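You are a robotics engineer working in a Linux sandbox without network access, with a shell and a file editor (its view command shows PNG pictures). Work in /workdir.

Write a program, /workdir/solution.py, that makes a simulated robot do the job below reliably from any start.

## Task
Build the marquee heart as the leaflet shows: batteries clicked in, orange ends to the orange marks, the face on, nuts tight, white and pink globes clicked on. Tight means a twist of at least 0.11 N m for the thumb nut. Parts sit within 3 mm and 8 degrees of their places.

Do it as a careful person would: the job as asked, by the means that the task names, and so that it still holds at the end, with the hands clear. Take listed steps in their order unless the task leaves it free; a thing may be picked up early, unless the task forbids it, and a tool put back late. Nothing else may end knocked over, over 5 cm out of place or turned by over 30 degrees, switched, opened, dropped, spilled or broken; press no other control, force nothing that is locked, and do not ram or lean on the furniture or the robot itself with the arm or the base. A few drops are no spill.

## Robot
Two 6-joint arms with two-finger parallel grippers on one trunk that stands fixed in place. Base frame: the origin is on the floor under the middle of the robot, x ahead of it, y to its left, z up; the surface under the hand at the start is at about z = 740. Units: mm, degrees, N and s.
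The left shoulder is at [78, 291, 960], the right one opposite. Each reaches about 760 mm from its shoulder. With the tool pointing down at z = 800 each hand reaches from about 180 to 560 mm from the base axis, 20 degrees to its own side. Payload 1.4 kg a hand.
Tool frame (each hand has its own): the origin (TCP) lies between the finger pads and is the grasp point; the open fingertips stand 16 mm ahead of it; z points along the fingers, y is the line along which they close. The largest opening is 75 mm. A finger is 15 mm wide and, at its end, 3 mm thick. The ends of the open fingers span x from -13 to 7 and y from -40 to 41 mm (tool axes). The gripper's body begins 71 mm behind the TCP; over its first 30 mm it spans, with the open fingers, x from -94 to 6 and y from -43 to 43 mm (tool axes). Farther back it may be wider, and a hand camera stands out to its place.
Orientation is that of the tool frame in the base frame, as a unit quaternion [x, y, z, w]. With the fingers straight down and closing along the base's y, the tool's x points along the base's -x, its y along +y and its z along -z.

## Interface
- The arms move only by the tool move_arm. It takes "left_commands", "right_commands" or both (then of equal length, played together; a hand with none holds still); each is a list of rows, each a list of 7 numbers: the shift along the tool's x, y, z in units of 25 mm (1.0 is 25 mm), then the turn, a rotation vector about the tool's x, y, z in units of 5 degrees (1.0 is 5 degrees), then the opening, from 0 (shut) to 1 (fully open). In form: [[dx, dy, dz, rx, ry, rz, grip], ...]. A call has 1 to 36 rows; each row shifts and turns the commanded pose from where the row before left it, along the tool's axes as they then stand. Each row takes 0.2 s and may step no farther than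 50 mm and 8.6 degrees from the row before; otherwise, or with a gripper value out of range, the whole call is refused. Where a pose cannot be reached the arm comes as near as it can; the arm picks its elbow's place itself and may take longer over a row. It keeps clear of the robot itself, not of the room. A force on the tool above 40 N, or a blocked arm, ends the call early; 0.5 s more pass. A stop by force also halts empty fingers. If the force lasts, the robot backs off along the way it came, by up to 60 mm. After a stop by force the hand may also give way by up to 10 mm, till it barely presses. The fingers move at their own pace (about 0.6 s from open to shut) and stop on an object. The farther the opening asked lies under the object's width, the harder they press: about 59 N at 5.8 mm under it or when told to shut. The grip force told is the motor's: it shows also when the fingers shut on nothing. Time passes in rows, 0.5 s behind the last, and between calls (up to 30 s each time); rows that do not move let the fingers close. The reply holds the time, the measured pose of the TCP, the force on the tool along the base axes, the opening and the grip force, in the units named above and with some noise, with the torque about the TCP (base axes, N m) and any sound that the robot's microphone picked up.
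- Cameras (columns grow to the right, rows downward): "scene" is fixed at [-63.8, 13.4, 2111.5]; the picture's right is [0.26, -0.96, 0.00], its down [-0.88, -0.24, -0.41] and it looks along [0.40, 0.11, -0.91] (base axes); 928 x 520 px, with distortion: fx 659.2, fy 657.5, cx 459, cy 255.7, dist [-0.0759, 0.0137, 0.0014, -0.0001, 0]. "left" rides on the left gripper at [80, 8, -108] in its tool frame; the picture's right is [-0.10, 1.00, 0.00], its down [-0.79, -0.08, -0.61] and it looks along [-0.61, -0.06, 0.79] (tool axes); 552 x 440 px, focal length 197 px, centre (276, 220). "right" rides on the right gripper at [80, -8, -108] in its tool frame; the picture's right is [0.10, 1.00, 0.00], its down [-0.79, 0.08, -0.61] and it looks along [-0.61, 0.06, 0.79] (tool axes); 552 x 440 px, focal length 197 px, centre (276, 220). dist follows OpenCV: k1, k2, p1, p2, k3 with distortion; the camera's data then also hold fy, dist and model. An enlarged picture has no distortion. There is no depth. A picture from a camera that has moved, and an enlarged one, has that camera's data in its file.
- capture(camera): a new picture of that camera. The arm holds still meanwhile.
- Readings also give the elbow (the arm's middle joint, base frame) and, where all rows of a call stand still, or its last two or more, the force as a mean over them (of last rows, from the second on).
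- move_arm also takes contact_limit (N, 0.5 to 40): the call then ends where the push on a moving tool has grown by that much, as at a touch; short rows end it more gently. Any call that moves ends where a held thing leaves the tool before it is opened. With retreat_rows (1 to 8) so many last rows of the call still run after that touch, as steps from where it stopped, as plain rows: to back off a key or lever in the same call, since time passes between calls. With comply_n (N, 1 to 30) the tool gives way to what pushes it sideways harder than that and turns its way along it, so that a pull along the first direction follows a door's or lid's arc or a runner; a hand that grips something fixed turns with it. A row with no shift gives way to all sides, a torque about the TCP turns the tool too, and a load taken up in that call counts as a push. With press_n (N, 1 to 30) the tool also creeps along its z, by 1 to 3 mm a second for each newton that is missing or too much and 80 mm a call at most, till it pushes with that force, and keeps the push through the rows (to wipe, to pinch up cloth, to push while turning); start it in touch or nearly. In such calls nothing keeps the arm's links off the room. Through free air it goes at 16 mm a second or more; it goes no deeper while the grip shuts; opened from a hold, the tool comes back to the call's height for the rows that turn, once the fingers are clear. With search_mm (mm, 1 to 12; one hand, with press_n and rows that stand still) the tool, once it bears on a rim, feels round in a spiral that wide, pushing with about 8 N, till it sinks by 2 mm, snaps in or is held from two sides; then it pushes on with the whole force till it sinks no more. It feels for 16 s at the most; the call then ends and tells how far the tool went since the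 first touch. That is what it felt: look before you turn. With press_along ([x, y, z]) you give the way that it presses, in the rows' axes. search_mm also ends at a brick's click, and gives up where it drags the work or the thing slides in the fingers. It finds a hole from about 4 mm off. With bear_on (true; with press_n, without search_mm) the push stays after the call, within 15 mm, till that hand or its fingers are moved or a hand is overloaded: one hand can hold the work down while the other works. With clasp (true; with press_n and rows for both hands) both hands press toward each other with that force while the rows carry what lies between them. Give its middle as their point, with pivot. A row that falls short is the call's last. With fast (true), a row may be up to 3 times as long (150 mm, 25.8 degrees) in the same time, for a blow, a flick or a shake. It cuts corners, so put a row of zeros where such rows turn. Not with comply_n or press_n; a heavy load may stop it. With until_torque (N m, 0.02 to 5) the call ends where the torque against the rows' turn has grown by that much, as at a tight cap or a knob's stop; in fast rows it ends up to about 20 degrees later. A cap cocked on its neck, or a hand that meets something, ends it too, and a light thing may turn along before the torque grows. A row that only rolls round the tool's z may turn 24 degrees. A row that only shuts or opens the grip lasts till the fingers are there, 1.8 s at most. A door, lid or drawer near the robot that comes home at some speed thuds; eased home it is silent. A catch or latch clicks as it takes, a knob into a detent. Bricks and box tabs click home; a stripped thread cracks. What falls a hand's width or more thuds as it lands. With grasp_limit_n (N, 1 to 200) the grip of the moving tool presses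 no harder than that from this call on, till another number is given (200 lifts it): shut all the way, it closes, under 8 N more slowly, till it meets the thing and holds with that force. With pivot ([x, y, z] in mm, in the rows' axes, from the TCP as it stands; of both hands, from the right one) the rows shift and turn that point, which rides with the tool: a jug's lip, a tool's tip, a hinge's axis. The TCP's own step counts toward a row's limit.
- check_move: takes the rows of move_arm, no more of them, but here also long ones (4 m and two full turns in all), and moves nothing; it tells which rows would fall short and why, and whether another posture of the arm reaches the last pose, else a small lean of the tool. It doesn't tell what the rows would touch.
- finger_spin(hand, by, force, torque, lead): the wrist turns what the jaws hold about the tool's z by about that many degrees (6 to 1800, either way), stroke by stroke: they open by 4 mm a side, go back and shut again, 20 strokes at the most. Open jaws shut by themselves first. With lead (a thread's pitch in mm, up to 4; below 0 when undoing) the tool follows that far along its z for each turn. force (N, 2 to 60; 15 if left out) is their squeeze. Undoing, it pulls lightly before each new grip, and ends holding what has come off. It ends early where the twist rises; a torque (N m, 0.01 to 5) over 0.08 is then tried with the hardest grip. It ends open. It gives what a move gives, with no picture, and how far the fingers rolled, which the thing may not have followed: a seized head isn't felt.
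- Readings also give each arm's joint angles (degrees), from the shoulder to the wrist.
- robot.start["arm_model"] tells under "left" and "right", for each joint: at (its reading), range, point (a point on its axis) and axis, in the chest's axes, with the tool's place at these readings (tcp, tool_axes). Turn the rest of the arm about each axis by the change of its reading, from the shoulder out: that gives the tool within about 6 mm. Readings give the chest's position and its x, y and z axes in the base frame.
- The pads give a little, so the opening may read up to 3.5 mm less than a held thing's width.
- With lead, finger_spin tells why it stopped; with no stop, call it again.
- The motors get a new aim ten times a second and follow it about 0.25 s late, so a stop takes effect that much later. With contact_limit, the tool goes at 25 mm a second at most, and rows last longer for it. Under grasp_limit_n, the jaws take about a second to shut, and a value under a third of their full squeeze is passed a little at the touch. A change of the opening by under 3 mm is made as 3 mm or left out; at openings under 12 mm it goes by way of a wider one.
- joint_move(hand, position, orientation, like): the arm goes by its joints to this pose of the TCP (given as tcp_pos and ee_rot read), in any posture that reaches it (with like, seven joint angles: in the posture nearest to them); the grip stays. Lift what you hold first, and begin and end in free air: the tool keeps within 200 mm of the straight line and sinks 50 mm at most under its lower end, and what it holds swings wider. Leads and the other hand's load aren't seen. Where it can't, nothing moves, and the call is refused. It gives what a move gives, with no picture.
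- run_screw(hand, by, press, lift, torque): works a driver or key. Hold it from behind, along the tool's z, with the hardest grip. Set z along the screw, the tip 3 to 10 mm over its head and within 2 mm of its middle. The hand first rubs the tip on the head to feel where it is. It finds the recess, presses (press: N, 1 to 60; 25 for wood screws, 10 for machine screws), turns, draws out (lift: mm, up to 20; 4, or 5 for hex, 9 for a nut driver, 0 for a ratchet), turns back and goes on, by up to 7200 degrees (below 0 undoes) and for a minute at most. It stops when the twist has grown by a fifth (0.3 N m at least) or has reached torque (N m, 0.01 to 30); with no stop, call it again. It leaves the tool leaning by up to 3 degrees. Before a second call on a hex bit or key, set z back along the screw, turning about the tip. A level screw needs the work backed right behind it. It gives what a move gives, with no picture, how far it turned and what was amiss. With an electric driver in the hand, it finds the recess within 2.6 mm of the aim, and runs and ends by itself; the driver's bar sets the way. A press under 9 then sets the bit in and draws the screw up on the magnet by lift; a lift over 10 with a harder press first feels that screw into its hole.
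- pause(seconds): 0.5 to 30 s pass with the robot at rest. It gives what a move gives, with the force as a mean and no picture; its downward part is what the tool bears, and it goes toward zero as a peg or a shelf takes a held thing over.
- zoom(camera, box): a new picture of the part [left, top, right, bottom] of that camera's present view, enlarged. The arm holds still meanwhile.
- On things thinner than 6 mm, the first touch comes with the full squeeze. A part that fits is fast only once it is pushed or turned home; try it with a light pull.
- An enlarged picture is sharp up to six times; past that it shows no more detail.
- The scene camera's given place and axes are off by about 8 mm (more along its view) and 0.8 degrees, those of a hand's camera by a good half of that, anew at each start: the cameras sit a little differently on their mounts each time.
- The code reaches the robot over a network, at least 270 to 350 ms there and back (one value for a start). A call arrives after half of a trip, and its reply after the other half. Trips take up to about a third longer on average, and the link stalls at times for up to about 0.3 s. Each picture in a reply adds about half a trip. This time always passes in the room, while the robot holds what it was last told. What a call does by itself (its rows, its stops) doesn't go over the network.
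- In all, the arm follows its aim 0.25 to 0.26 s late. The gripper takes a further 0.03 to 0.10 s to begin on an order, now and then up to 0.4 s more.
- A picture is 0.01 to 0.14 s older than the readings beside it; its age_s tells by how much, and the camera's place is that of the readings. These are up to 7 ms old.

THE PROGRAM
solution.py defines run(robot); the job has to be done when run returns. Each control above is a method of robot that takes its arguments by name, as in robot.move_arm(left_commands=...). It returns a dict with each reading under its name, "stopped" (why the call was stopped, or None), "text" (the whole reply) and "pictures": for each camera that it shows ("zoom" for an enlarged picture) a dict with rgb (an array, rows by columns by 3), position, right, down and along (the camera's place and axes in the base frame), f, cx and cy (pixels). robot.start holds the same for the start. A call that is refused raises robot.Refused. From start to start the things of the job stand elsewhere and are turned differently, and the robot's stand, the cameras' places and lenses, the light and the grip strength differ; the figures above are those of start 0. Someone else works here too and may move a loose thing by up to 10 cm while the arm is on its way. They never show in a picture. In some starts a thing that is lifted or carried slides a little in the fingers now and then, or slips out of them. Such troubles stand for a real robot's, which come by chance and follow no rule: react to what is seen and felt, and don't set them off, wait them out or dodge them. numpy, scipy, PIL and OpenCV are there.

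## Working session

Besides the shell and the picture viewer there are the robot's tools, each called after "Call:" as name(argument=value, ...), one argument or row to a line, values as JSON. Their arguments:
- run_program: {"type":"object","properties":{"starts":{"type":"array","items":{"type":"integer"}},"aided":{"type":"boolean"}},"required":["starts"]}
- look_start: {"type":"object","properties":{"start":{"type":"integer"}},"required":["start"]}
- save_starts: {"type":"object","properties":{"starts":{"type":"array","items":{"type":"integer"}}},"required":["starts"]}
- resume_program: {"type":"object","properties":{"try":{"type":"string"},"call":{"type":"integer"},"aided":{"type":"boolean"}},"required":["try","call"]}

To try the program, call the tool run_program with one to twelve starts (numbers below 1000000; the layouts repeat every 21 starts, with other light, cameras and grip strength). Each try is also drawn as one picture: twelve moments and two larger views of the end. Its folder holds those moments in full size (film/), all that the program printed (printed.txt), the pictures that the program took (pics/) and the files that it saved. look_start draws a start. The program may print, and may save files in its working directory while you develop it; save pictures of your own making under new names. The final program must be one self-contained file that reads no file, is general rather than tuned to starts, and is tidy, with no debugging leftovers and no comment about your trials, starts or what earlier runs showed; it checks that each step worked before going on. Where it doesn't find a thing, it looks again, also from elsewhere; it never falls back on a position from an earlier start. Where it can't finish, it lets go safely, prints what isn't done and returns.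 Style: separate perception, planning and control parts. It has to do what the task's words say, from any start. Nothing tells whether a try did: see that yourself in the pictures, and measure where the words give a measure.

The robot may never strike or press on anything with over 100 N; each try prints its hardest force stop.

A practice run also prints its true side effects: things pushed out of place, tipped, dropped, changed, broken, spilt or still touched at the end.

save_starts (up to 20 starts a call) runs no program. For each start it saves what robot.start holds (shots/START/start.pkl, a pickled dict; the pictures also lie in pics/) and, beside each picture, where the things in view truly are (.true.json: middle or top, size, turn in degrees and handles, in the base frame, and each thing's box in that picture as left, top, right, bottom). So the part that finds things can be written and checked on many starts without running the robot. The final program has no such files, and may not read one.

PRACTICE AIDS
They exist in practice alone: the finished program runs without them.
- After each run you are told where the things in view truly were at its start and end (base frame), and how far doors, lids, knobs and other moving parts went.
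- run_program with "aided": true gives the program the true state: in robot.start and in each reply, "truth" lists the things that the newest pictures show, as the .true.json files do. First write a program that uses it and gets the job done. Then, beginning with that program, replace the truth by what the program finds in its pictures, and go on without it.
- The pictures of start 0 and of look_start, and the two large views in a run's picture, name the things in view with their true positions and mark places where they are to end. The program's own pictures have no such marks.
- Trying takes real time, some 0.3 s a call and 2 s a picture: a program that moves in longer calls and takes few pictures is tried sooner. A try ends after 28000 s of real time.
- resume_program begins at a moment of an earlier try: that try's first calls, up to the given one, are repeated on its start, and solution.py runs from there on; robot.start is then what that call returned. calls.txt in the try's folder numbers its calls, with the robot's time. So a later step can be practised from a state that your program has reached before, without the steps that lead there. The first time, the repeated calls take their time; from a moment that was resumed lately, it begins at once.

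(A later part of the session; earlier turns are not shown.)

```bash
cd /workdir && cat src/30_planning.py
```

```text
# ======================================================================================
# Planning
# ======================================================================================

STROKE_STEP = 8  # degrees from pose to pose when a nut is turned


class Failed(Exception):
    """A step can't be done the way it was tried."""


@cache
def hand_points(opening):
    """Points all over the hand, closest together at the fingertips."""
    camera = carry(frame(about(Y, -37.6 * DEG), (80, 0, -108)), block((-12, 12), (-22, 22), (2, -24)))
    solids = hand_solids(opening) + [camera, block((-98, -70), (-47, 47), (-68, -119)),
                                     block((-84, -4), (-40, 40), (-150, -200))]
    points = []
    for solid in solids:
        spacing = 2.5 if solid[:, 2].max() > 0 else 7 if solid[:, 2].max() > -20 else 16
        shares = np.linspace(0, 1, 16)[:, None, None, None]
        cloud = (solid + shares * (solid[:, None] - solid)).reshape(-1, 3)
        points += [solid, cloud[np.unique(np.round(cloud / spacing), axis=0, return_index=True)[1]]]
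    return np.concatenate(points)


class Relief:
    """The height of all that stands on the table, for keeping the hand clear of it."""

    MARGINS = (1, 2, 3, 5, 8, 12, 18)

    def __init__(self, ground, solids):
        heights = np.zeros(GRID_SHAPE, np.uint8)
        for solid in sorted(solids, key=lambda corners: corners[:, 2].max()):
            cells = np.round(8 * (solid[:, :2] - GRID_ORIGIN)[:, ::-1]).astype(np.int32)
            cv2.fillConvexPoly(heights, cv2.convexHull(cells), round(solid[:, 2].max() - TABLE), shift=3)
        self.heights = heights = np.maximum(heights, ground)
        self.layers = []
        for step in np.diff((0,) + self.MARGINS):
            disc = cv2.getStructuringElement(cv2.MORPH_ELLIPSE, (2 * step + 1,) * 2)
            heights = cv2.add(cv2.dilate(heights, disc), int(step))
            self.layers.append(heights.ravel())

    def clearance(self, poses, points):
        """For each pose, the widest of the margins that its points keep (0 if none)."""
        result = []
        for some in np.array_split(poses, len(poses) // 200 + 1):
            placed = carry(some, points)
            cells = np.round(placed[..., :2] - GRID_ORIGIN).astype(int)
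            cells = np.ravel_multi_index((cells[..., 0], cells[..., 1]), GRID_SHAPE, mode="clip")
            above = np.minimum(placed[..., 2] - TABLE, WALL - 1)
            result.append(sum((above >= layer[cells]).all(-1) for layer in self.layers))
        return np.take((0,) + self.MARGINS, np.concatenate(result))


def tool_turns(tilts, directions=12, headings=24):
    """Orientations of the tool: all headings, leant over by these degrees in all directions."""
    leans = np.concatenate([at_height(circle(directions if tilt else 1), 0) * tilt * DEG for tilt in tilts])
    spins = about(Z, np.arange(headings) * 2 * np.pi / headings) @ TOOL_DOWN
    return (turn(leans)[:, None] @ spins).reshape(-1, 3, 3)


def anchored(rotations, point, place):
    """The poses with these rotations that bring a point of the tool to this place."""
    return frame(rotations, place - rotations @ np.asarray(point, float))


def line(start, goal, step):
    """Poses from start to goal (without start), a step of so many mm apart."""
    twist = twist_between(start, goal)
    count = int(max(length(twist[:3]), 300 * length(twist[3:])) / step) + 1
    return nudged(start, np.arange(1, count + 1)[:, None] / count * twist)


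def paced(path, step):
    """Picks one pose for each row of a move from a dense path, slowing down toward its ends."""
    twists = twist_between(path[:-1], path[1:])
    gone = np.cumsum(np.maximum(length(twists[:, :3]), 300 * length(twists[:, 3:])))
    steps = np.minimum(step, 7 + 0.9 * np.minimum(gone, gone[-1] - gone))
    rows = np.cumsum(np.diff(gone, prepend=0) / steps)
    marks = np.linspace(0, rows[-1], int(rows[-1]) + 2)[1:-1]
    return path[np.r_[np.searchsorted(rows, marks) + 1, -1]]


def route(model, relief, points, start, goal):
    """A dense path of the tool: up as far as needed, across, and down."""
    ends = model.solve(np.array([start, goal]))
    if np.isnan(ends).any():
        raise Failed("the place is out of reach")
    shares = np.linspace(0, 1, 3 + int(np.abs(ends[1] - ends[0]).sum() / (2 * DEG)))[:, None]
    swung = model.forward(ends[0] + shares * (ends[1] - ends[0]))
    straight = frame(rot(swung), pos(start) + shares * (pos(goal) - pos(start)))
    bowed = shifted(straight, 90 * np.sin(np.pi * shares) * X)
    for margin, across, height in product((12, 3), (straight, swung, bowed), range(20, 270, 8)):
        across = frame(rot(across), np.maximum(pos(across), (-np.inf, -np.inf, TABLE + height)))
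        path = np.concatenate([[start], line(start, across[0], 3), across, line(across[-1], goal, 3)])
        leeway = model.leeway(path)
        if leeway.min() >= min(leeway[0] - 1, 0) and relief.clearance(across, points).min() >= margin:
            return path
    raise Failed("there is no free way")


@dataclass
class Grip:
    """How a kind of thing is taken."""
    width: float  # of the thing between the fingers
    force: float
    holds: np.ndarray  # its poses in the tool frame
    costs: np.ndarray  # of each hold
    gaps: np.ndarray  # for each hold, how far the fingers open to get round the thing
    spins: int = 72  # how many turns about its own axis are tried
    cant: float = 3 * DEG  # how far the line between the fingers may be off the level
    last_costs: np.ndarray = 0.0  # of each hold for seating the thing


def leaning(degrees):
    """Turns of a thing in the tool frame: upright under an upright tool, then leant about the tool's y."""
    return about(Y, np.asarray(degrees) * DEG) @ TOOL_DOWN


def make_grips():
    lean, skew = np.array(list(product(np.arange(-142.5, 143, 7.5), range(-75, 76, 15))) + [(0, -90), (0, 90)]).T
    endways = np.sign(skew) * (abs(skew) > 50)
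    globe = Grip(2 * BALL, 25, frame(leaning(lean) @ about(X, skew * DEG), (-1, 0, 8.5) - np.outer(endways, 4 * Y)),
                 np.interp(abs(skew), (0, 15, 30, 45, 90), (0, 0.1, 0.5, 2, 1)), np.where(abs(skew) > 20, 46, 35),
                 last_costs=3 * np.maximum(axis_of(frame(leaning(lean)))[:, 0] + 0.15, 0))

    def by_fingertips(lean, depth, aside=0):
        """Holds in which the fingers' lowest corner is at a depth under the thing's origin."""
        angle = np.minimum(np.abs(lean), 45) * DEG
        rise = 5 * np.cos(angle) + 5.5 * np.sin(angle) - depth
        return frame(leaning(lean), (0, 0, 11)) @ frame(position=aside * X - rise[:, None] * Z)

    lean = np.arange(-180, 180, 7.5)
    nut = Grip(2 * NUT_RADIUS, 25, frame(leaning(lean), (0, 0, 10.5)), 0 * lean, 0 * lean + 31)

    lean = np.arange(-30, 31, 7.5)
    holds = np.concatenate([by_fingertips(lean, 4, aside) @ frame(about(Y, way * np.pi / 2))
                            for aside in (1, 3, 5) for way in (-1, 1)])
    battery = Grip(2 * CELL_RADIUS, 45, holds, np.zeros(len(holds)), np.full(len(holds), 23), cant=21 * DEG)

    points, normals = along_polygon(inset(OUTLINE, FACE_WALL / 2), 14)
    arms = points - (0, 14)
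    twisting = np.abs(arms[:, 0] * normals[:, 1] - arms[:, 1] * normals[:, 0])
    costs = twisting / 40 + (points[:, 1] > -10) + length(arms) / 100
    usable = (twisting < 42) & (np.abs(points[:, 0]) > 22)
    walls = frame(about(Z, np.arctan2(-normals[:, 0], normals[:, 1])), at_height(points, FACE_HEIGHT))[usable]
    pinches = by_fingertips(np.arange(-30, 31, 10), 11)
    holds = np.concatenate([pinch @ frame(about(Z, half)) @ inverse(walls) for pinch in pinches for half in (0, np.pi)])
    face = Grip(FACE_WALL, 200, holds, np.resize(costs[usable], len(holds)), np.full(len(holds), 15), 1, 25 * DEG)
    return {"white globe": globe, "pink globe": globe, "nut": nut, "battery": battery, "face": face}


GRIPS = make_grips()


def way_out(tools):
    """The direction nearest to upward in which the open fingers slide off a thing."""
    across = tools[..., :3, 1]
    return unit(Z - across * across[..., 2:])


def ways_to_hold(grip, pose):
    """The tool poses that hold a thing at this pose from above, and the number of the hold of each."""
    spun = pose @ frame(about(Z, np.arange(grip.spins) * 2 * np.pi / grip.spins))
    up = spun[:, 2, :3] @ np.swapaxes(rot(grip.holds), 1, 2)
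    hold, spin = np.nonzero((np.abs(up[..., 1]) < np.sin(grip.cant)) & (up[..., 2] < -0.5) & (up[..., 0] < 0.75))
    return spun[spin] @ inverse(grip.holds[hold]), hold


def strain(model, tools):
    """A cost for tool poses that grows with their tilt and toward the limits of the arm."""
    leeway = np.minimum(model.leeway(tools), model.leeway(shifted(tools, 50 * Z)) + 1)
    return np.where(leeway > 1.5, 4 / np.maximum(leeway, 1), np.inf) + 1.5 * (1 + tools[:, 2, 2])


def crowding(relief, tools, gaps):
    """A cost for tool poses that grows as the hand, opened by these gaps, comes near to anything."""
    costs = np.zeros(len(tools))
    for gap in set(gaps):
        points, these = hand_points(gap), gaps == gap
        tips = relief.clearance(tools[these], points[points[:, 2] > -12])
        rest = relief.clearance(tools[these], points[points[:, 2] <= -12])
        costs[these] = np.where((tips > 0) & (rest > 2), 1.5 / tips.clip(1) ** 2 + 3 / rest.clip(1), np.inf)
    return costs


class Station:
    """A pose of a thing with, for each arm and hold, the best tool pose for having it there."""

    def __init__(self, models, grip, pose, surcharge=0.0, gap=FULL_OPENING):
        self.grip, self.pose, self.checked = grip, pose, False
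        self.gaps = np.minimum(grip.gaps, gap)
        self.tools, self.holds = ways_to_hold(grip, pose)
        self.prices = np.array([strain(model, self.tools) for model in models])
        self.prices += (surcharge + np.zeros((len(models), len(grip.holds))))[:, self.holds]
        self.tabulate()

    def tabulate(self):
        self.costs = np.full((len(self.prices), len(self.grip.holds)), np.inf)
        for costs, prices in zip(self.costs, self.prices):
            np.minimum.at(costs, self.holds, prices)

    def check(self, relief):
        """Adds what the things around it cost."""
        live = np.isfinite(self.prices).any(0)
        self.prices[:, live] += crowding(relief, self.tools[live], self.gaps[self.holds[live]])
        self.checked = True
        self.tabulate()

    def tool(self, arm, hold):
        return self.tools[np.argmin(np.where(self.holds == hold, self.prices[arm], np.inf))]


@dataclass
class Transfer:
    """One arm takes a thing up and puts it down."""
    arm: int
    pick: np.ndarray  # tool poses
    place: np.ndarray
    gap: float
    target: np.ndarray  # the thing's pose at the end
    last: bool  # whether that is the goal


def plan_transfer(relief, sources, rests, goal, last_legs):
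    """The first transfer of the cheapest chain from a source, by way of any rests, to the goal, if there is one.

    last_legs tells from which poses a thing may be taken straight to the goal.
    """
    stations = sources + rests + [goal]
    direct = np.array([0 if last_legs(station.pose) else np.inf for station in stations])
    while True:
        costs = np.array([(station.costs + (1 + goal.grip.costs) / 2).ravel() for station in stations], np.float32)
        legs = np.array([(row + costs).min(1) for row in costs])
        legs[:, :len(sources)] = np.inf
        legs[:, -1] += direct
        remaining = np.r_[np.full(len(stations) - 1, np.inf), 0]
        for _ in range(5):
            remaining[:-1] = (legs + remaining)[:-1].min(1)
        chain = [np.argmin(remaining[:len(sources)])]
        if np.isinf(remaining[chain[0]]):
            return None
        while stations[chain[-1]] is not goal:
            chain.append(np.argmin(legs[chain[-1]] + remaining))
        unchecked = [stations[i] for i in chain if not stations[i].checked]
        if not unchecked:
            arm, hold = np.unravel_index(np.argmin(costs[chain[0]] + costs[chain[1]]), goal.costs.shape)
            source, target = stations[chain[0]], stations[chain[1]]
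            return Transfer(arm, source.tool(arm, hold), target.tool(arm, hold), source.gaps[hold], target.pose,
                            target is goal)
        for station in unchecked:
            station.check(relief)


def plan_rescue(models, relief, thing, spots):
    """A transfer, in any hold that will do, that brings a part from where it is hard to get at into the open."""
    grip, turns = GRIPS[thing.kind], tool_turns(range(0, 58, 2), 60, 45)
    turns = turns[(np.abs(turns[:, 2, 1]) < 0.4) & ((np.abs(turns[:, :, 1] @ thing.axis) < 0.2) | ("globe" in thing.kind))]
    tools = np.concatenate([anchored(turns, point, thing.centre) for point in product((-3, 1), [0], (8.5, 11.5))])
    costs = np.array([strain(model, tools) for model in models]) + 3 * np.abs(tools[:, 2, 1])
    live = np.flatnonzero(np.isfinite(costs).any(0))
    tools, costs = tools[live[::len(live) // 2500 + 1]], costs[:, live[::len(live) // 2500 + 1]]
    gaps = np.where(np.abs(tools[:, :3, 1] @ thing.axis) > 0.4, grip.gaps.max(), grip.gaps.min())
    costs += crowding(relief, tools, gaps)
    if np.isfinite(costs).any():
        arm, best = np.unravel_index(np.argmin(costs), costs.shape)
        height = thing.centre[2] - np.concatenate(thing.solids)[:, 2].min()
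        targets = np.concatenate([frame(about(Z, np.arange(0, 360, 20) * DEG) @ rot(thing.pose), spot + height * Z)
                                  for spot, _ in spots])
        places = targets @ inverse(thing.pose) @ tools[best]
        costs = (strain(models[arm], places) + crowding(relief, places, np.full(len(places), gaps[best]))
                 + np.repeat([60 / room for _, room in spots], 18))
        if np.isfinite(costs).any():
            return Transfer(arm, tools[best], places[np.argmin(costs)], gaps[best], targets[np.argmin(costs)], False)
    return None


def free_spots(scene, relief, count=7):
    """Points on the table and the boards with room round them, each with the radius of that room."""
    uneven = (relief.heights != scene.level) | (cv2.morphologyEx(scene.level, cv2.MORPH_GRADIENT, np.ones((3, 3))) > 0)
    room = distance_from(uneven)[::4, ::4]
    x, y = np.moveaxis(GRID[::4, ::4], -1, 0)
    usable = (room > 17) & (x > scene.front + 55) & (x < 600) & (np.abs(y) < 480)
    merit = np.minimum(room, 60) + 0.3 * np.minimum(x - scene.front, 120) - 0.15 * np.abs(x - 400) - 0.1 * np.abs(y)
    found = []
    for lane in np.linspace(-390, 390, count):
        here = usable & (np.abs(y - lane) < 65)
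        for _ in range(2 if abs(lane) < 150 else 1):
            if here.any():
                best = np.unravel_index(np.argmax(np.where(here, merit, -np.inf)), here.shape)
                found.append((np.array([x[best], y[best], TABLE + scene.level[::4, ::4][best]]), room[best]))
                here &= np.hypot(x - x[best], y - y[best]) > 70
    return found


def resting_poses(kind, spots):
    """The poses in which a thing can be put down on its way, each with a cost."""
    poses = []
    for spot, room in spots:
        cost = 4 / room
        if kind == "nut":
            poses.append((frame(position=spot + HUB_END * Z), cost))
        if "globe" in kind:
            poses.append((frame(position=spot + NECK_END * Z), cost))
        if kind != "face" and room > 38:
            height = GRIPS[kind].width / 2
            poses += [(frame_along(axis, spot + height * Z), cost + 0.3) for axis in at_height(circle(12), 0)]
    return poses


def starting_poses(thing):
    """The poses by which a thing may be taken. A nut falls the last of the way when it is turned over."""
    if thing.kind != "nut" or thing.axis[2] > 0.7:
        return [thing.pose]
    ways = circle(8) if thing.axis[2] < -0.9 else [unit(thing.axis[:2])]
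    tilt = angle_between(thing.axis, Z) - 20 * DEG
    return [thing.pose] + [frame_along(at_height(way * np.sin(tilt), np.cos(tilt)), thing.centre) for way in ways]


def aligned(tool, hold, goal, point, share=1.0):
    """The tool pose nearest to this one that gives a held thing the goal's axis (or a share of the turn
    to it) and brings a point of the thing to where the goal has it."""
    correction = turn(share * turn_vector(swing(rot(tool) @ axis_of(hold), axis_of(goal))))
    return anchored(correction @ rot(tool), carry(hold, point), carry(goal, point))


def plan_stroke(models, relief, pose):
    """The arm and the clockwise run of tool poses that serve best to turn an upright nut at this pose."""
    grip, strokes = GRIPS["nut"], []
    spun = pose @ frame(about(Z, np.arange(0, -360, -STROKE_STEP) * DEG))
    for hold in grip.holds[grip.holds[:, 2, 2] < -0.65]:
        tools = spun @ inverse(hold)
        near = crowding(relief, tools, np.full(len(tools), grip.gaps[0]))
        for arm, model in enumerate(models):
            costs = strain(model, tools) + near + 3 * (1 + hold[2, 2])
            for count in range(4, 21):
                runs = (np.arange(len(tools))[:, None] + np.arange(count)) % len(tools)
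                run = runs[np.argmin(costs[runs].mean(1))]
                strokes.append((costs[run].mean() + 12 / count, arm, tools[run]))
    cost, arm, tools = min(strokes, key=lambda stroke: stroke[0])
    if np.isinf(cost):
        raise Failed("no hand can turn it")
    return arm, tools


def viewpoints(model, relief, target, pixel_row, distances, margin=18):
    """Tool poses that have the target in the middle of a row of the picture, and their lines of sight."""
    sight = rot(model.mount) @ unit([0, pixel_row - 220, 197])
    turns = tool_turns((0, 10, 20, 30, 40, 50))
    poses = np.concatenate([anchored(turns, pos(model.mount) + far * sight, target) for far in distances])
    poses = poses[model.leeway(poses) > 5]
    poses = poses[relief.clearance(poses, hand_points(FULL_OPENING)) >= margin]
    return poses, rot(poses) @ sight


def survey_pose(model, relief, target):
    poses, sights = viewpoints(model, relief, target, 120, (330, 390))
    return poses[np.argmin(sights[:, 2] - 0.3 * poses[:, 1, 1] + poses[:, 2, 3] / 2000)]


def calibration_poses(model, relief, target, count):
    """A round of viewpoints that differ as much as they can in all the joints."""
    poses, sights = viewpoints(model, relief, target + 18 * Z, 160, (230, 290, 370))
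    poses = poses[(sights[:, 2] < -np.cos(48 * DEG)) & (poses[:, 2, 3] > TABLE + 95)]
    q = model.solve(poses) * (2, 2, 2, 1.5, 1.5, 0.7)
    chosen = [np.argmin(length(q - q.mean(0)))]
    while len(chosen) < count:
        chosen.append(np.argmax(length(q[:, None] - q[chosen]).min(1) - length(pos(poses) - target) / 300))
    for i in range(1, count):
        chosen[i:] = sorted(chosen[i:], key=lambda k: length(q[k] - q[chosen[i - 1]]))
    return poses[chosen]


def zoom_box(model, lens, tool, points, least=184):
    """The part of the hand camera's picture that holds these points."""
    seen = carry(inverse(tool @ model.mount), points)
    pixels = seen[:, :2] / np.maximum(seen[:, 2:], 1) * lens["f"] + (lens["cx"], lens["cy"])
    low, high = np.clip([pixels.min(0), pixels.max(0)], 0, PICTURE)
    size = PICTURE * np.clip(((high - low) / PICTURE).max(), least / PICTURE[0], 1)
    corner = np.clip((low + high - size) / 2, 0, PICTURE - size)
    return [round(v) for v in np.r_[corner, corner + size]]
```

```bash
cd /workdir && cat src/40_control.py && sed -n 1,270p src/50_job.py
```

```text
# ======================================================================================
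# Control
# ======================================================================================


class Stopped(Failed):
    """The robot ended a move early."""


def downward(*forces):
    return np.outer(forces, [0, 0, -1, 0, 0, 0])


class Arm:
    """Moves one arm to true poses, allowing for the errors of its readings and for its friction.

    It pushes by commanding each joint beyond its place, as far as that joint's softness calls for.
    """

    def __init__(self, robot, hand):
        self.robot, self.hand = robot, hand
        self.model = ArmModel(hand, robot.start)
        picture = robot.start["pictures"][hand]
        self.lens, self.tint = {key: picture[key] for key in ("f", "cx", "cy")}, grey_of(picture["rgb"])
        self.friction = np.array([0.22, 0.7, 0.5, 0.3, 0.33, 0.28]) * DEG
        self.slack = np.zeros(6)
        self.q = self.aim = self.model.read_joints(robot.start)  # read and commanded joint angles
        self.doubt = np.ones(6)  # how far the next reading may revise the commanded angles
        self.grip, self.heard = 1.0, ""
        self.note(robot.start)

    @property
    def pose(self):
        return self.model.true_pose(self.q, self.slack)

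    def moved_to(self, q):
        self.slack = np.clip(self.slack + (q - self.q) / self.model.BACKLASH, -1, 1)
        self.q = q

    def note(self, reply):
        self.reply = reply
        self.moved_to(self.model.read_joints(reply))
        self.opening = reply[self.hand + "_grip_width"]
        self.force = np.array(reply[self.hand + "_ft_force"])
        self.torque = np.array(reply[self.hand + "_wrist_torque"])

    def send(self, rows, **options):
        for first in range(0, len(rows), 36):
            commands = [[*map(float, row), self.grip] for row in rows[first:first + 36]]
            try:
                reply = self.robot.move_arm(**{self.hand + "_commands": commands}, **options)
            except self.robot.Refused as refusal:
                raise Failed(f"a move was refused: {refusal}")
            self.heard += str(reply.get("heard", ""))
            if any("out of reach" in reading for reading in reply):
                self.doubt = np.ones(6)
            if reply["stopped"]:
                break
        return reply

    def rows_through(self, aims):
        poses = self.model.chain(np.array([self.aim, *aims]), self.model.nominal_base)[2]
        poses = np.concatenate([poses[:1]] + [line(a, b, 44.5) for a, b in zip(poses, poses[1:])])
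        steps = inverse(poses[:-1]) @ poses[1:]
        return np.c_[pos(steps) / 25, turn_vector(rot(steps)) / (5 * DEG)]

    def joints_for(self, poses):
        """The readings at which the tool truly has these poses."""
        q = self.model.solve(np.asarray(poses))
        if np.isnan(q).any():
            raise Failed("the place is out of reach")
        return q - self.model.deviation(q - self.model.errors[:6], 0)

    def command(self, aims, hold, **options):
        reply = self.send(np.r_[self.rows_through(aims), np.zeros((hold, 6))], **options)
        if reply["stopped"]:
            self.note(reply)
            self.aim, self.doubt = self.q, np.ones(6)
            raise Stopped(reply["stopped"])
        self.aim = [self.aim, *aims][-1]
        return reply

    def follow(self, poses, touching=False):
        """Runs through these poses, one a row."""
        q, slack, aims, track = self.q, self.slack, [], []
        for goal in self.joints_for(poses):
            miss = goal + self.model.BACKLASH * slack - q
            way = np.sign(miss) * (np.abs(miss) > 0.03 * DEG)
            slack = np.where(way, way, slack)
            q = np.where(way, goal + self.model.BACKLASH * slack, q)
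            aims.append(q + way * self.friction)
            track.append(q)
        reply = self.command(aims, 1)
        if not touching:
            lag = self.model.read_joints(reply) - q
            self.learn(np.array(track) + np.linspace(0, lag, len(track) + 1)[1:], way)
        self.note(reply)

    def tuck_in(self):
        """Swings the arm home from a place high over the table."""
        self.follow(paced(self.model.forward(np.linspace(self.model.solve(self.pose), self.model.home, 80)), 40))

    def settle(self, pose, point, tolerance=0.5, tries=4):
        """Corrects the tool's pose till a point that rides with it is within a tolerance, seen from above."""
        for _ in range(tries):
            miss = carry(self.pose, point) - carry(pose, point)
            if length(miss * (1, 1, 0.4)) < tolerance:
                break
            self.follow([pose])

    def push(self, poses, point, wrenches, hold=1):
        """Puts forces (N) and torques (N m) on a point that rides with the tool, one a row."""
        q = self.joints_for(poses)
        self.note(self.command(q + self.model.overreach(q, carry(poses, point), wrenches), hold))

    def set_fingers(self, gap, **options):
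        self.grip = gap / FULL_OPENING
        self.note(self.command([], 2, **options))

    def learn(self, track, way):
        """Joints that slid up to the end of a move show their friction and where the command stands."""
        slid = np.zeros(6)
        for q in track:
            slid = 0.7 * slid + q - self.q
            self.moved_to(q)
        sliding = slid * way > 0.3 * DEG
        lag = self.aim - self.q
        surplus = lag - np.where(sliding, way * self.friction, lag.clip(-self.friction, self.friction))
        self.friction += 0.06 * sliding * (self.doubt < 0.4) * np.clip(way * surplus, -0.3 * DEG, 0.3 * DEG)
        self.aim = self.aim - self.doubt * surplus
        self.doubt = np.where(sliding, np.maximum(self.doubt / (1 + self.doubt), 0.06), self.doubt)

    def look(self, points=None, least=184):
        """A picture, enlarged to show these points if any are given."""
        if points is None:
            picture = self.robot.capture(camera=self.hand)["pictures"][self.hand]
        else:
            box = zoom_box(self.model, self.lens, self.pose, points, least)
            picture = self.robot.zoom(camera=self.hand, box=box)["pictures"]["zoom"]
        tool = camera_pose(picture) @ inverse(self.model.nominal_mount)
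        self.q = self.model.solve(self.model.base @ inverse(self.model.nominal_base) @ tool)
        return View(picture, self.tint, self.model, self.q, self.slack, self.opening)
# ======================================================================================
# The job
# ======================================================================================

TIGHT = 0.15  # N m: the twist that the task asks for, with a margin


class Workbench:
    """Both arms at the table: getting about, looking, taking things up and putting them down."""

    def __init__(self, robot):
        self.arms = [Arm(robot, "left"), Arm(robot, "right")]
        self.models = [arm.model for arm in self.arms]
        self.arm = self.arms[1]  # the one at work; the other is kept out of its way
        self.scene = Scene()
        self.held = self.hold = None  # the thing in the hand and its pose in the tool frame
        self.taken_from = None  # how to put it back
        self.box_lost = False

    def relief(self, without=None):
        things = [thing for thing in self.scene.things if thing not in (without, self.held)]
        return Relief(self.scene.ground, [solid for thing in things for solid in thing.bulk])

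    def has_room(self, tool, gap):
        cost = strain(self.arm.model, tool[None]) + crowding(self.relief(), tool[None], np.array([round(gap)]))
        return np.isfinite(cost[0])

    def go(self, pose, gap=None):
        points = hand_points(round(max(self.arm.opening, gap or 0)))
        if self.held:
            points = np.concatenate([points, *(solid[::3] for solid in Thing(self.held.kind, self.hold).bulk)])
        if gap:
            self.arm.grip = gap / FULL_OPENING
        self.arm.follow(paced(route(self.arm.model, self.relief(), points, self.arm.pose, pose), 24 if self.held else 40))

    def slide(self, pose, step=10, touching=False):
        self.arm.follow(line(self.arm.pose, pose, step), touching)

    def park(self):
        self.go(self.arm.model.forward(self.arm.model.home))

    def use(self, arm):
        if arm is not self.arm:
            self.park()
            self.arm = arm

    def survey(self):
        """Pictures of the whole table."""
        views = []
        for arm, rows in zip(self.arms, ((420, 190), (-60, -320))):
            self.use(arm)
            for y, xs in zip(rows, ((290, 460, 650), (650, 460, 290))):
                for x in xs:
                    target = np.array([x, y, TABLE])
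                    self.go(survey_pose(arm.model, self.relief(), target), FULL_OPENING)
                    views += [arm.look(target[None], 276), arm.look()]
        return views[::2] + views[1::2]

    def calibrate(self):
        """Calibrates both arms on the box and the face. Returns the pictures of the box."""
        scene = self.scene
        sightings = {scene.box: [], scene.face: []}
        for arm, thing, count in ((1, scene.box, 8), (0, scene.box, 8), (0, scene.face, 3)):
            self.use(self.arms[arm])
            for pose in calibration_poses(self.arm.model, self.relief(), thing.centre, count):
                self.go(pose)
                view = self.arm.look(thing.centre + at_height(135 * circle(12), 20))
                sighting = find_heart(view, thing.kind, thing.centre, 120)
                if sighting.share > 0.55:
                    sightings[thing].append(sighting)
        for least in (0, 0.5, 0.55):
            if any(sum(s.view.model is model for s in sightings.get(scene.box, [])) < 5 for model in self.models):
                raise Failed("the box doesn't show well enough")
            for thing, pose in zip(list(sightings), calibrate(self.models, list(sightings.values()))):
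                thing.pose, views = pose, [sighting.view for sighting in sightings.pop(thing)]
                for view in views:
                    view.place()
                    sighting = fit([view], SHAPES[thing.kind], pose, spread_of(3, 3, 1, 1))
                    if sighting.share > least:
                        sightings.setdefault(thing, []).append(sighting)
        return [sighting.view for sighting in sightings[scene.box]]

    def get_ready(self):
        """Takes stock of the table. Returns the way in which each battery is to point."""
        self.scene = scene = Scene()
        for model in self.models:
            model.errors = np.zeros(len(model.SPREAD))
        views = self.survey()
        box, face = (locate_heart(views, kind) for kind in ("box", "face"))
        if box is None or face is None:
            raise Failed("the box and the face aren't both to be found")
        scene.box, scene.face = Thing("box", flat_on_table(box)), Thing("face", flat_on_table(face))
        scene.map_table(views)
        close_views = self.calibrate()
        for view in views:
            view.place()
        scene.map_table(views)
        for kind in PARTS:
            scene.take_stock(views, kind)
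        return [marked_end(close_views, scene.box.pose, holder) for holder in HOLDERS]

    def look_from(self, point, distance, slant=0, away_from=()):
        """Brings the camera to view a point at a slant (degrees), and not along any of the given directions."""
        model = self.arm.model
        poses, sights = viewpoints(model, self.relief(), point, 150, (distance, 1.3 * distance, 1.7 * distance), 12)
        if not len(poses):
            raise Failed("the place can't be looked at")
        costs = (2 * (angle_between(sights, -Z) - slant * DEG) ** 2 + length(pos(poses @ model.mount) - point) / distance
                 + 0.2 * length(model.solve(poses) - self.arm.q))
        for direction in away_from:
            costs += 4 * np.maximum(30 * DEG - angle_between(sights, direction), 0)
        self.go(poses[np.argmin(costs)], None if self.held else FULL_OPENING)

    def search(self, kind, near=None, tries=0):
        """Looks for the parts of a kind that are missing: round a point from three sides, then everywhere."""
        scene, views = self.scene, []
        for centre in (None,) if near is None else (near, near, near, None):
            if centre is None:
                views = self.survey()
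            else:
                self.look_from(near, 260, 0, [near - view.eye for view in views])
                views += [self.arm.look(near + at_height(130 * circle(8), 0))]
            if scene.take_stock(views, kind, centre, tries):
                break

    def lose(self, thing, near):
        self.scene.parts.remove(thing)
        self.search(thing.kind, near, thing.tries)

    def refresh(self, thing):
        """Looks at a part from where the hand is. Returns whether it is still about there."""
        return self.scene.recheck(self.arm.look(thing.centre + at_height(45 * circle(4), 0), 120), thing)

    def measure(self, kind, pose, tilt=0.3):
        """The box, the face or the two together, as seen from where the hand is."""
        view = self.arm.look(carry(pose, at_height(OUTLINE, 30)))
        others = self.scene.solids_near(pos(pose), 150, but=[self.scene.box, self.scene.face, self.held])
        if self.held:
            view.hide(Thing(self.held.kind, view.tool @ self.hold).bulk)
        seen = fit([view], SHAPES[kind], pose, spread_of(5, 1.5, tilt, 3), others, (9, 6, 4, 2, 1))
        if kind == "heart" and seen.share > 0.5:
            seen.pose = fit([view], SHAPES["post tops"], seen.pose, spread_of(1, 0.2, 0.1, 0.4), others, (2, 1)).pose
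        return seen

    def find_again(self, kind, near):
        """The pose of the box, the face or the two together: seen from above a point, or found anywhere."""
        self.look_from(near, 300)
        pose = locate_heart([self.arm.look()], kind)
        if pose is None:
            arm, pose = self.arm, locate_heart(self.survey(), kind)
            self.use(arm)
        if pose is None:
            raise Failed(f"the {kind} isn't to be found")
        return flat_on_table(pose) if pose[2, 3] < TABLE + 5 and pose[2, 2] > np.cos(2.5 * DEG) else pose

    def measure_box(self):
        """The pose of the box as this hand sees it."""
        seen = self.measure(self.scene.box_looks, self.scene.box.pose)
        self.box_lost = seen.share < 0.45
        if self.box_lost:
            raise Failed("the box isn't where it was")
        self.scene.move_box(seen.pose)
        return seen.pose

    def measure_hold(self, slack=0.7):
        """Looks how the held thing sits in the fingers."""
        view = self.arm.look(np.concatenate(Thing(self.held.kind, self.arm.pose @ self.hold).solids), 130)
        seen = fit_held(view, self.held.kind, self.hold, slack)
        self.hold = inverse(view.tool) @ seen.pose
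        return seen

    def plan(self, thing, goal):
        """The next transfer on a thing's way to its goal, if a hand can get at it."""
        grip, relief = GRIPS[thing.kind], self.relief(thing)
        spots = free_spots(self.scene, relief)
        sources = [Station(self.models, grip, pose) for pose in starting_poses(thing)]
        rests = [Station(self.models, grip, *rest) for rest in resting_poses(thing.kind, spots)]
        goal = Station(self.models, grip, goal, grip.last_costs, max(round(grip.width + 6), 14))
        any_way_up = thing.kind in ("battery", "face")
        transfer = plan_transfer(relief, sources, rests, goal, lambda pose: any_way_up or pose[2, 2] > 0.95)
        return transfer if transfer or thing.kind == "face" else plan_rescue(self.models, relief, thing, spots)

    def hover(self, thing, goal):
        """Brings a hand over a thing. Returns the transfer and the tool pose for taking it, if it is there."""
        transfer = self.plan(thing, goal)
        self.use(self.arms[transfer.arm if transfer else int(thing.centre[1] < 0)])
        if thing.kind == "face":
            thing.pose = self.find_again("face", thing.centre)
        elif not thing.views:
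            sights = [thing.axis - Z, -thing.axis - Z]
            if transfer:
                sights.append(thing.centre - pos(shifted(transfer.pick, 45 * Z) @ self.arm.model.mount))
            self.look_from(thing.centre, 190, 38, sights)
            if not self.refresh(thing):
                return None
        for _ in range(4):
            transfer, expected = self.plan(thing, goal), thing.pose
            if not transfer:
                thing.views = {}
                raise Failed("no hand can get at it")
            self.use(self.arms[transfer.arm])
            self.go(shifted(transfer.pick, 45 * way_out(transfer.pick)), transfer.gap)
            if thing.kind == "face":
                seen = self.measure("face", thing.pose, 5)
                thing.pose = seen.pose if seen.share > 0.6 else self.find_again("face", thing.centre)
            elif not self.refresh(thing):
                return None
            if length(thing.centre - pos(expected)) < 6 and angle_between(thing.axis, axis_of(expected)) < 9 * DEG:
                if thing.kind == "face":
                    return transfer, thing.pose @ inverse(expected) @ transfer.pick
                return transfer, shifted(transfer.pick, thing.centre - pos(expected))
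        raise Failed("it isn't clear how it lies")

    def take(self, thing, transfer, tool):
        """From above the thing: down to this tool pose, grip, and up again."""
        grip = GRIPS[thing.kind]
        self.slide(shifted(tool, 25 * way_out(tool)))
        self.slide(tool, 7)
        self.arm.settle(tool, (0, 0, 10), 1.0, 2)
        self.hold = inverse(self.arm.pose) @ thing.pose
        self.held, thing.views, self.taken_from = thing, {}, (tool, thing.pose, transfer.gap)
        self.arm.set_fingers(0, grasp_limit_n=grip.force)
        if self.holding():
            self.slide(shifted(tool, 40 * Z), 8)
        if not self.holding():
            raise Failed("it isn't in the fingers")
        self.measure_hold(1.7)

    def holding(self):
        width = GRIPS[self.held.kind].width
        span = np.ptp(np.concatenate(Thing(self.held.kind, self.hold).solids)[:, 1])
        return max(width - 3.5, width / 2) < self.arm.opening < span + 2

    def let_go(self, gap):
        """Opens the fingers and draws the hand back."""
        self.arm.set_fingers(gap)
        self.held = None
        self.slide(shifted(self.arm.pose, 45 * way_out(self.arm.pose)), 8)

    def put_down(self, planned, pose, gap):
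        """Sets the held thing down, turned as nearly to this pose as the room for the hand allows."""
        thing = self.held
        self.go(shifted(planned, 25 * Z))
        self.measure_hold()
        floor = TABLE + on_map(self.relief().heights, pos(pose))
        for share in (1, 0.7, 0.4, 0):
            tool = aligned(planned, self.hold, pose, ORIGIN, share)
            corners = np.concatenate(Thing(thing.kind, tool @ self.hold).solids)
            tool = shifted(tool, (floor - corners[:, 2].min()) * Z)
            if self.has_room(tool, gap):
                break
        self.slide(shifted(tool, 5 * Z), 7)
        self.slide(shifted(tool, -3 * Z), 2.5, touching=True)
        thing.pose = tool @ self.hold
        self.let_go(gap)
        if thing.kind != "face":
            self.refresh(thing)

    def fetch(self, kind, seat):
        """Takes up a part in a hold that suits its seat. Returns the tool pose that puts it there."""
        scene, thing = self.scene, None
        for _ in range(10):
            thing = thing or self.choose(kind)
            found = self.hover(thing, scene.box.pose @ seat)
            if not found:
                self.lose(thing, thing.centre)
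                thing = None
                continue
            transfer, tool = found
            self.take(thing, transfer, tool)
```

```bash
cd /workdir && sed -n 271,523p src/50_job.py; cat dev/log.py; cat tools/show.sh tools/resume.sh tools/build.sh
```

```text
            if transfer.last:
                return transfer.place
            self.put_down(transfer.place, transfer.target, transfer.gap)
        raise Failed("it can't be brought into a hold that suits its seat")

    def choose(self, kind):
        """A loose part of a kind: by preference one that lies on the heart, is little tried, well seen and near."""
        scene = self.scene
        if not scene.loose(kind):
            self.search(kind)
        if not scene.loose(kind):
            raise Failed("there is none to be found")
        thing = min(scene.loose(kind), key=lambda part: (part.centre[2] < TABLE + DECK, part.tries + (part.quality < 0.65),
                                                         length(part.centre - scene.box.centre)))
        thing.tries += 1
        return thing

    def recover(self):
        """After a failure: frees the hand, and finds again what has fallen or moved."""
        thing = self.held
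        if thing:
            self.arm.set_fingers(0)
            if self.holding():
                self.slide(shifted(self.arm.pose, 25 * Z), 7)
                self.put_down(*self.taken_from)
            else:
                thing.pose = flat_on_table(self.arm.pose @ self.hold)
                self.let_go(max(self.arm.opening + 8, GRIPS[thing.kind].gaps.min()))
                if thing.kind != "face":
                    self.lose(thing, thing.centre + 14 * Z)
        if self.box_lost:
            self.scene.move_box(self.find_again(self.scene.box_looks, self.scene.box.centre))
            self.box_lost = False


@dataclass
class Step:
    name: str
    kind: str
    seat: np.ndarray  # the part's pose in the frame of the box
    part: Thing = None  # once it is on that seat
    done: bool = False


def leaflet_steps():
    steps = [Step(f"battery {i + 1}", "battery", frame(position=at_height(holder, HOLDER_FLOOR + CELL_RADIUS)))
             for i, holder in enumerate(HOLDERS)]
    steps.append(Step("the face", "face", frame(position=BOX_HEIGHT * Z)))
    for kind, places, foot in (("nut", STUDS, HUB_END), ("white globe", POSTS[::2], NECK_END),
                               ("pink globe", POSTS[1::2], NECK_END)):
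        steps += [Step(f"{kind} {i + 1}", kind, frame(position=at_height(place, DECK + foot)))
                  for i, place in enumerate(places)]
    return steps


class Job(Workbench):
    """The steps of the leaflet, each checked before the next."""

    ATTEMPTS = 6

    def __init__(self, robot):
        super().__init__(robot)
        self.steps = leaflet_steps()

    def persist(self, name, action, *arguments):
        """Tries an action till it works, and returns what it gives."""
        for _ in range(self.ATTEMPTS):
            try:
                self.recover()
                return action(*arguments)
            except Failed as failure:
                print(f"{name}: {failure}")
        raise Failed(f"{name} didn't work in {self.ATTEMPTS} attempts")

    def prepare(self):
        for arm in self.arms:
            self.persist("tucking the arms in", arm.tuck_in)
        for step, direction in zip(self.steps, self.persist("taking stock", self.get_ready)):
            step.seat = frame_along(direction, pos(step.seat))

    def do(self, step):
        action = {"face": self.put_face_on, "nut": self.screw_nut_on}.get(step.kind, self.click_in)
        self.persist(step.name, action, step)
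        step.done = True

    def offer(self, planned, seat, point, above, entered):
        """Lowers the held part from a height above its seat till it is less than entered over it.

        point is the point of the part that has to meet the seat. Returns the tool pose for the seated part.
        """
        self.go(shifted(planned, (above + 12) * Z))
        for _ in range(8):
            self.measure_hold()
            tool = aligned(planned, self.hold, self.measure_box() @ seat, point)
            if angle_between(axis_of(tool), axis_of(planned)) > 10 * DEG and not self.has_room(tool, self.arm.opening + 7):
                raise Failed("it has slid too far in the fingers")
            self.slide(shifted(tool, above * Z), 7)
            self.slide(shifted(tool, -2 * Z), 2, touching=True)
            self.arm.push(shifted(tool, self.height_over(tool) * Z), pos(self.hold), downward(1.5, 3))
            if self.height_over(tool) < entered:
                return tool
            self.slide(shifted(tool, (above + 12) * Z), 7)
        raise Failed("it doesn't find its seat")

    def height_over(self, tool):
        return (carry(self.arm.pose, pos(self.hold)) - carry(tool, pos(self.hold)))[2]

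    def leave(self, step):
        """Lets go of the held part on its seat."""
        step.part, self.held.seat = self.held, step.seat
        self.scene.move_box(self.scene.box.pose)
        self.let_go(max(GRIPS[step.kind].width + 7, 15))

    def take_back(self, step, why):
        """Counts a part that isn't on its seat as a loose one again."""
        step.part.seat, step.part = None, None
        raise Failed(why)

    def inspect(self, step):
        """How far a part is from its seat, as a twist in the axes of the box."""
        box = self.measure_box()
        expected = box @ step.seat
        view = self.arm.look(np.concatenate(Thing(step.kind, expected).solids), 130)
        others = self.scene.solids_near(pos(expected), 70, but=[step.part])
        seen = fit([view], SHAPES[step.kind], expected, spread_of(2, 2, 4, 4), others, (5, 3, 2, 1))
        if seen.share < 0.4 and not has_colour(view, step.part):
            self.take_back(step, "it isn't on its seat")
        return (twist_between(expected, seen.pose).reshape(2, 3) @ rot(box)).ravel()

    def press(self, tool):
        """Presses the held part down, harder and harder, till it clicks. Returns whether it did."""
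        arm, point = self.arm, pos(self.hold)
        for force in (10, 17, 23, 28, 32, 36):
            arm.push(tool, point, downward(force - 3, force), 2)
            if "snap" in arm.heard or length(arm.force) > 31:
                break
        arm.push(tool, point, downward(8, 3, 0), 2)
        return "snap" in arm.heard

    def click_in(self, step):
        if not step.part:
            planned = self.fetch(step.kind, step.seat)
            approach = (ORIGIN, 14, 9) if step.kind == "battery" else (-NECK_END * Z, 13, 5)
            self.arm.heard = ""
            if not any(self.press(self.offer(planned, step.seat, *approach)) for _ in range(2)):
                raise Failed("it doesn't click in")
            self.leave(step)
        self.inspect(step)

    def lay_face_on(self, step):
        planned = self.fetch("face", step.seat)
        aside = 60 * unit(at_height(self.scene.box.centre - pos(planned), 0)) + 45 * Z
        for _ in range(5):
            self.go(shifted(self.scene.box.pose @ step.seat @ inverse(self.hold), aside))
            self.measure_hold()
            goal = self.measure_box() @ step.seat
            self.slide(shifted(goal @ inverse(self.hold), 22 * Z))
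            self.measure_hold()
            tool = goal @ inverse(self.hold)
            self.slide(shifted(tool, -2 * Z), 2, touching=True)
            self.measure_hold()
            if carry(inverse(goal) @ self.arm.pose @ self.hold, at_height(POSTS, 0))[:, 2].max() < 4:
                break
            self.slide(shifted(tool, 30 * Z), 7)
        else:
            raise Failed("it doesn't go over the posts")
        self.leave(step)

    def put_face_on(self, step):
        if not step.part:
            self.lay_face_on(step)
        self.look_from(step.part.centre, 230)
        miss = self.inspect(step)
        if length(miss[:3]) > 3 or length(miss[3:]) > 2 * DEG:
            self.take_back(step, "it doesn't lie flat on the box")

    def screw_nut_on(self, step):
        if not step.part:
            planned = self.fetch("nut", step.seat)
            self.offer(planned, step.seat, -HUB_END * Z, 12, THREAD_LENGTH + 1.2)
            self.leave(step)
        miss = self.inspect(step)
        if length(miss[:2]) > 3.5 or length(miss[3:5]) > 12 * DEG:
            self.take_back(step, "it isn't on its stud")
        self.tighten(step, np.clip(miss[2], 0, THREAD_LENGTH))
        if self.inspect(step)[2] > 1.5:
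            raise Failed("it is tight before it is down")

    def tighten(self, step, height):
        """Turns a nut down from a height over its seat, stroke by stroke, till it has twice been felt tight."""
        gap, centre = GRIPS["nut"].gaps[0], step.part.centre
        number, planned = plan_stroke(self.models, self.relief(step.part), step.part.pose)
        self.use(self.arms[number])
        arm, point = self.arm, carry(inverse(planned[0]), centre)
        self.go(shifted(planned[0], 20 * Z), gap)
        friction, stops = self.twist(shifted(planned[:3], 20 * Z), point, 0), 0
        try:
            while stops < 2:
                if height < -6:
                    raise Failed("it doesn't get tight")
                stroke = shifted(planned, pos(self.measure_box() @ step.seat) + max(height, 0) * Z - centre)
                height -= THREAD_PITCH * (len(stroke) - 1) * STROKE_STEP / 360
                squeeze, press = (12, 5) if height > 0.3 else (28, 8) if height > -4 else (45, 12)
                self.slide(stroke[0], 7)
                arm.set_fingers(0, grasp_limit_n=squeeze)
                if self.twist(stroke[:3], point, press) - friction > TIGHT:
                    stops, stroke = stops + 1, stroke[:3]
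                else:
                    stops = 0
                    self.twist(stroke[3:], point, press)
                arm.push(stroke[-1], point, downward(2, 0))
                arm.set_fingers(gap)
                arm.follow(stroke[::-1], touching=True)
        finally:
            self.let_go(gap)

    def twist(self, poses, point, press):
        """Turns the hand while it presses down. Returns the torque against a clockwise turn."""
        self.arm.push(poses, point, downward(*[press] * len(poses)))
        return self.arm.torque[2]

    def look_over(self):
        """A last look at the heart: a globe that is gone from its seat is to be done again."""
        self.look_from(self.scene.box.centre + DECK * Z, 260)
        self.measure_box()
        view = self.arm.look(carry(self.scene.box.pose, at_height(OUTLINE, DECK + NECK_END)))
        for step in self.steps:
            if "globe" in step.kind and view.shows(step.part.centre) and not has_colour(view, step.part):
                step.part.seat, step.part, step.done = None, None, False

    def build(self):
        self.prepare()
        for _ in range(3):
            undone = [step for step in self.steps if not step.done]
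            for step in undone:
                self.do(step)
            if undone:
                self.persist("the last look", self.look_over)

    def finish(self):
        """Puts back what is in the hand and takes the hand away."""
        self.persist("clearing the hands", self.park)


def run(robot):
    job = Job(robot)
    for stage in (job.build, job.finish):
        try:
            stage()
        except Failed as failure:
            print(f"Giving up: {failure}")
    undone = [step.name for step in job.steps if not step.done]
    print("Not done: " + ", ".join(undone) if undone else "The heart is built.")
import pickle, time, traceback
np.set_printoptions(precision=2,suppress=True,linewidth=200)
LOG=[]; TAG=[None]
def dbg(*a):
    with open('dbg.txt','a') as f: _print(f'[{len(LOG)-1}]',*a,file=f)
class Log:
    def __init__(s,robot): s.r=robot; s.start=robot.start; s.Refused=robot.Refused; s.add('start',{},robot.start)
    def add(s,n,k,r):
        d=dict(r); d['pictures']={c:{a:b for a,b in p.items() if a!='rgb'} for c,p in (r.get('pictures') or {}).items()}
        LOG.append(dict(name=n,args=k,reply=d,tag=TAG[0],real=time.time()))
        if r.get('stopped'): dbg('STOPPED',r['stopped'])
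        for key in r:
            if 'sound' in key or 'heard' in key: dbg('SOUND',r[key])
        if len(LOG)%50==0: s.save()
    def __getattr__(s,n):
        def f(**k):
            r=getattr(s.r,n)(**k); s.add(n,k,r); return r
        return f
    def save(s): pickle.dump(LOG,open('log.pkl','wb'))
_look=Arm.look
def _look2(s,*a,**k):
    v=_look(s,*a,**k); v.n=len(LOG)-1
    LOG[-1]['view']=dict(hand=s.hand,q=v.q,slack=v.slack,opening=v.opening,errors=s.model.errors.copy()); return v
Arm.look=_look2
_follow=Arm.follow
def _follow2(s,poses,*a,**k):
    r=_follow(s,poses,*a,**k); e=twist_between(np.asarray(poses)[-1],s.pose)
    LOG[-1]['move']=dict(hand=s.hand,miss=e,friction=s.friction.copy(),aim=s.aim,q=s.q,pose=s.pose,goal=np.asarray(poses)[-1]); return r
Arm.follow=_follow2
import io,zlib,base64
class _P(pickle.Pickler):
    def persistent_id(s,o):
        if isinstance(o,type) and globals().get(o.__name__) is o and o.__module__==Log.__module__: return o.__name__
        if isinstance(o,Log): return '@robot'
        if isinstance(o,dict) and o and isinstance(next(iter(o)),View): return '@list'
def thaw(b,robot=None):
    class U(pickle.Unpickler):
        def persistent_load(s,k): return robot if k=='@robot' else {} if k=='@list' else globals()[k]
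    j=U(io.BytesIO(zlib.decompress(b))).load()
    for t in j.scene.things: t.views={}
    return j
_do=Job.do
def _do2(s,step):
    if step.done: return
    f=io.BytesIO(); _P(f).dump(s); open(f'state_{CALL0+len(LOG)-1}.bin','wb').write(zlib.compress(f.getvalue()))
    dbg('=====',step.name,'call',CALL0+len(LOG)-1,'t',s.arm.reply['time']); _do(s,step)
Job.do=_do2
CALL0=0; STATE=None
_print=print
def print(*a): _print(*a); dbg('PRINT',*a)
_run=run
def run(robot):
    robot=Log(robot)
    if STATE:
        Job.__init__=lambda s,r:s.__dict__.update(thaw(base64.b64decode(STATE),r).__dict__); Job.prepare=lambda s:None
    try: globals().get('main',_run)(robot)
    except Exception as e: dbg(traceback.format_exc()); print("CRASH",repr(e))
    finally: robot.save()
def brief(P): return f'{pos(P).round(1)} ax {axis_of(P).round(3)}'
def _wrap(cls,name,after):
    f=getattr(cls,name,None)
    if f is None: return
    def g(s,*a,**k):
        r=f(s,*a,**k); after(s,r,*a,**k); return r
    setattr(cls,name,g)
def _truth(kind,c):
    T=[t for t in LOG[-1]['reply'].get('truth') or [] if kind in t['name']]
    if T: t=min(T,key=lambda t:length(c-t['centre'])); return f"true {t['centre']} tilt {t['tilt']} yaw {t['yaw']}"
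    return ''
_wrap(Workbench,'refresh',lambda s,r,t:dbg('refresh',t.kind,r,brief(t.pose),f'q{t.quality:.2f}',len(t.views),_truth(t.kind,t.centre)))
_wrap(Workbench,'measure_hold',lambda s,r,*a:dbg('hold',brief(s.hold),r and f'q{r.share:.2f} n{r.count}',_truth(s.held.kind,pos(s.arm.pose))))
_wrap(Workbench,'measure',lambda s,r,k,p,*a:dbg('measure',k,(twist_between(p,r.pose)/[1,1,1,DEG,DEG,DEG]).round(2),f'q{r.share:.2f} n{r.count}'))
_wrap(Arm,'set_fingers',lambda s,r,g,**k:dbg('fingers',g,'->',s.opening,s.reply[s.hand+'_grasp_force']))
_wrap(Arm,'push',lambda s,r,P,pt,W,*a,**k:dbg('push',W[-1],'off',(carry(s.pose,pt)-carry(np.reshape(P,(-1,4,4))[-1],pt)).round(1),'F',s.force,'M',s.torque,'w',s.opening))
_wrap(Arm,'settle',lambda s,r,P,pt,*a,**k:dbg('settle',(carry(s.pose,pt)-carry(P,pt)).round(2),(twist_between(P,s.pose)[3:]/DEG).round(2)))

_wrap(Workbench,'plan',lambda s,r,t,*a:r and dbg('plan',t.kind,'LR'[r.arm],'pick',brief(r.pick),'place',brief(r.place),'last' if r.last else f'rest az {r.target[2,2]:.0f}'))
_wrap(Workbench,'get_ready',lambda s,r:dbg('stock',r,[(t.kind[0],*t.centre.round().astype(int).tolist(),round(float(t.axis[2]),1),round(float(t.quality),2)) for t in s.scene.parts]))
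_wrap(Workbench,'search',lambda s,r,k,*a:dbg('SEARCH',k,a,[t.centre.round().tolist() for t in s.scene.loose(k)]))
_wrap(Job,'inspect',lambda s,r,st,*a:dbg('inspect',(r/[1,1,1,DEG,DEG,DEG]).round(1),_truth(st.kind,st.part.centre)))
_wrap(Job,'height_over',lambda s,r,*a:dbg('height',round(r,1)))
_init=Failed.__init__
def _init2(s,*a): _init(s,*a); dbg('FAILED',*a,'<',' '.join(f.name for f in traceback.extract_stack()[-2:-12:-1] if f.name!='g'))
Failed.__init__=_init2
#!/bin/bash
# show.sh RUN FROM TO [grep -v pattern]
awk -v a=$2 -v b=$3 '{n=substr($1,2)+0} n>=a && n<=b' /workdir/runs/$1/dbg.txt | grep -vE "${4:-fingers|settle}" | sed -E 's/push \[ *[0-9.]+ +[0-9.]+ +(-?[0-9.]+)[^]]*\]/push \1/; s/ +/ /g; s/ do _do2.*//; s/\[ /[/g; s/ \]/]/g; s/0\.([0-9]{2})/.\1/g' | cut -c1-${W:-150}
#!/bin/bash
# resume.sh RUN CALL [dev files]: dev build that goes on from runs/RUN/state_CALL.bin
cd /workdir; python3 -c "
import base64
print('CALL0=$2; STATE=%r'%base64.b64encode(open('runs/$1/state_$2.bin','rb').read()).decode())" > /tmp/state.py
shift 2; tools/build.sh dev/log.py /tmp/state.py "$@"
#!/bin/bash
# build.sh [dev files...]  -> solution.py (src only when no argument is given)
cd /workdir
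python - "$@" <<'P'
import sys,glob
parts=[open(f).read().strip('\n') for f in sorted(glob.glob('src/*.py'))+sys.argv[1:]]
open('solution.py','w').write('\n\n\n'.join(parts)+'\n')
compile(open('solution.py').read(),'solution.py','exec')
P
```

```bash
cd /workdir && grep -nE "=====|FAILED|STOPPED|Giving" runs/020_start112/dbg.txt | sed -E 's/ do _do2.*//' | cut -c1-150 | head -80
```

```text
2:[81] ===== battery 1 call 81 t 169.9
21:[104] ===== battery 2 call 104 t 233.2
40:[125] ===== the face call 125 t 270.1
54:[146] ===== nut 1 call 146 t 306.9
182:[318] STOPPED stopped in row 11 (left hand): the held thing left the tool; the commanded pose is now the measured one
183:[318] FAILED stopped in row 11 (left hand): the held thing left the tool; the commanded pose is now the measured one < command push twist tighten 
256:[414] ===== nut 2 call 414 t 868.8
364:[559] ===== nut 3 call 559 t 1170.4
378:[578] FAILED the place is out of reach < joints_for follow _follow2 slide let_go leave screw_nut_on persist
384:[584] FAILED the box isn't where it was < measure_box tighten screw_nut_on persist
487:[722] ===== white globe 1 call 722 t 1501.3
534:[794] ===== white globe 2 call 794 t 1630.8
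577:[857] ===== white globe 3 call 857 t 1751.5
599:[891] FAILED there is no free way < route go hover fetch click_in persist
602:[891] FAILED there is no free way < route go look_from hover fetch click_in persist
605:[891] FAILED there is no free way < route go look_from hover fetch click_in persist
608:[891] FAILED there is no free way < route go look_from hover fetch click_in persist
611:[891] FAILED there is no free way < route go look_from hover fetch click_in persist
614:[891] FAILED there is no free way < route go look_from hover fetch click_in persist
616:[891] FAILED white globe 3 didn't work in 6 attempts < persist
617:[891] PRINT Giving up: white globe 3 didn't work in 6 attempts
618:[891] FAILED there is no free way < route go park persist finish run run <module> _run_code _run_module_as_main
620:[891] FAILED there is no free way < route go park persist finish run run <module> _run_code _run_module_as_main
622:[891] FAILED there is no free way < route go park persist finish run run <module> _run_code _run_module_as_main
624:[891] FAILED there is no free way < route go park persist finish run run <module> _run_code _run_module_as_main
626:[891] FAILED there is no free way < route go park persist finish run run <module> _run_code _run_module_as_main
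628:[891] FAILED there is no free way < route go park persist finish run run <module> _run_code _run_module_as_main
630:[891] FAILED clearing the hands didn't work in 6 attempts < persist finish run run <module> _run_code _run_module_as_main
631:[891] PRINT Giving up: clearing the hands didn't work in 6 attempts
```

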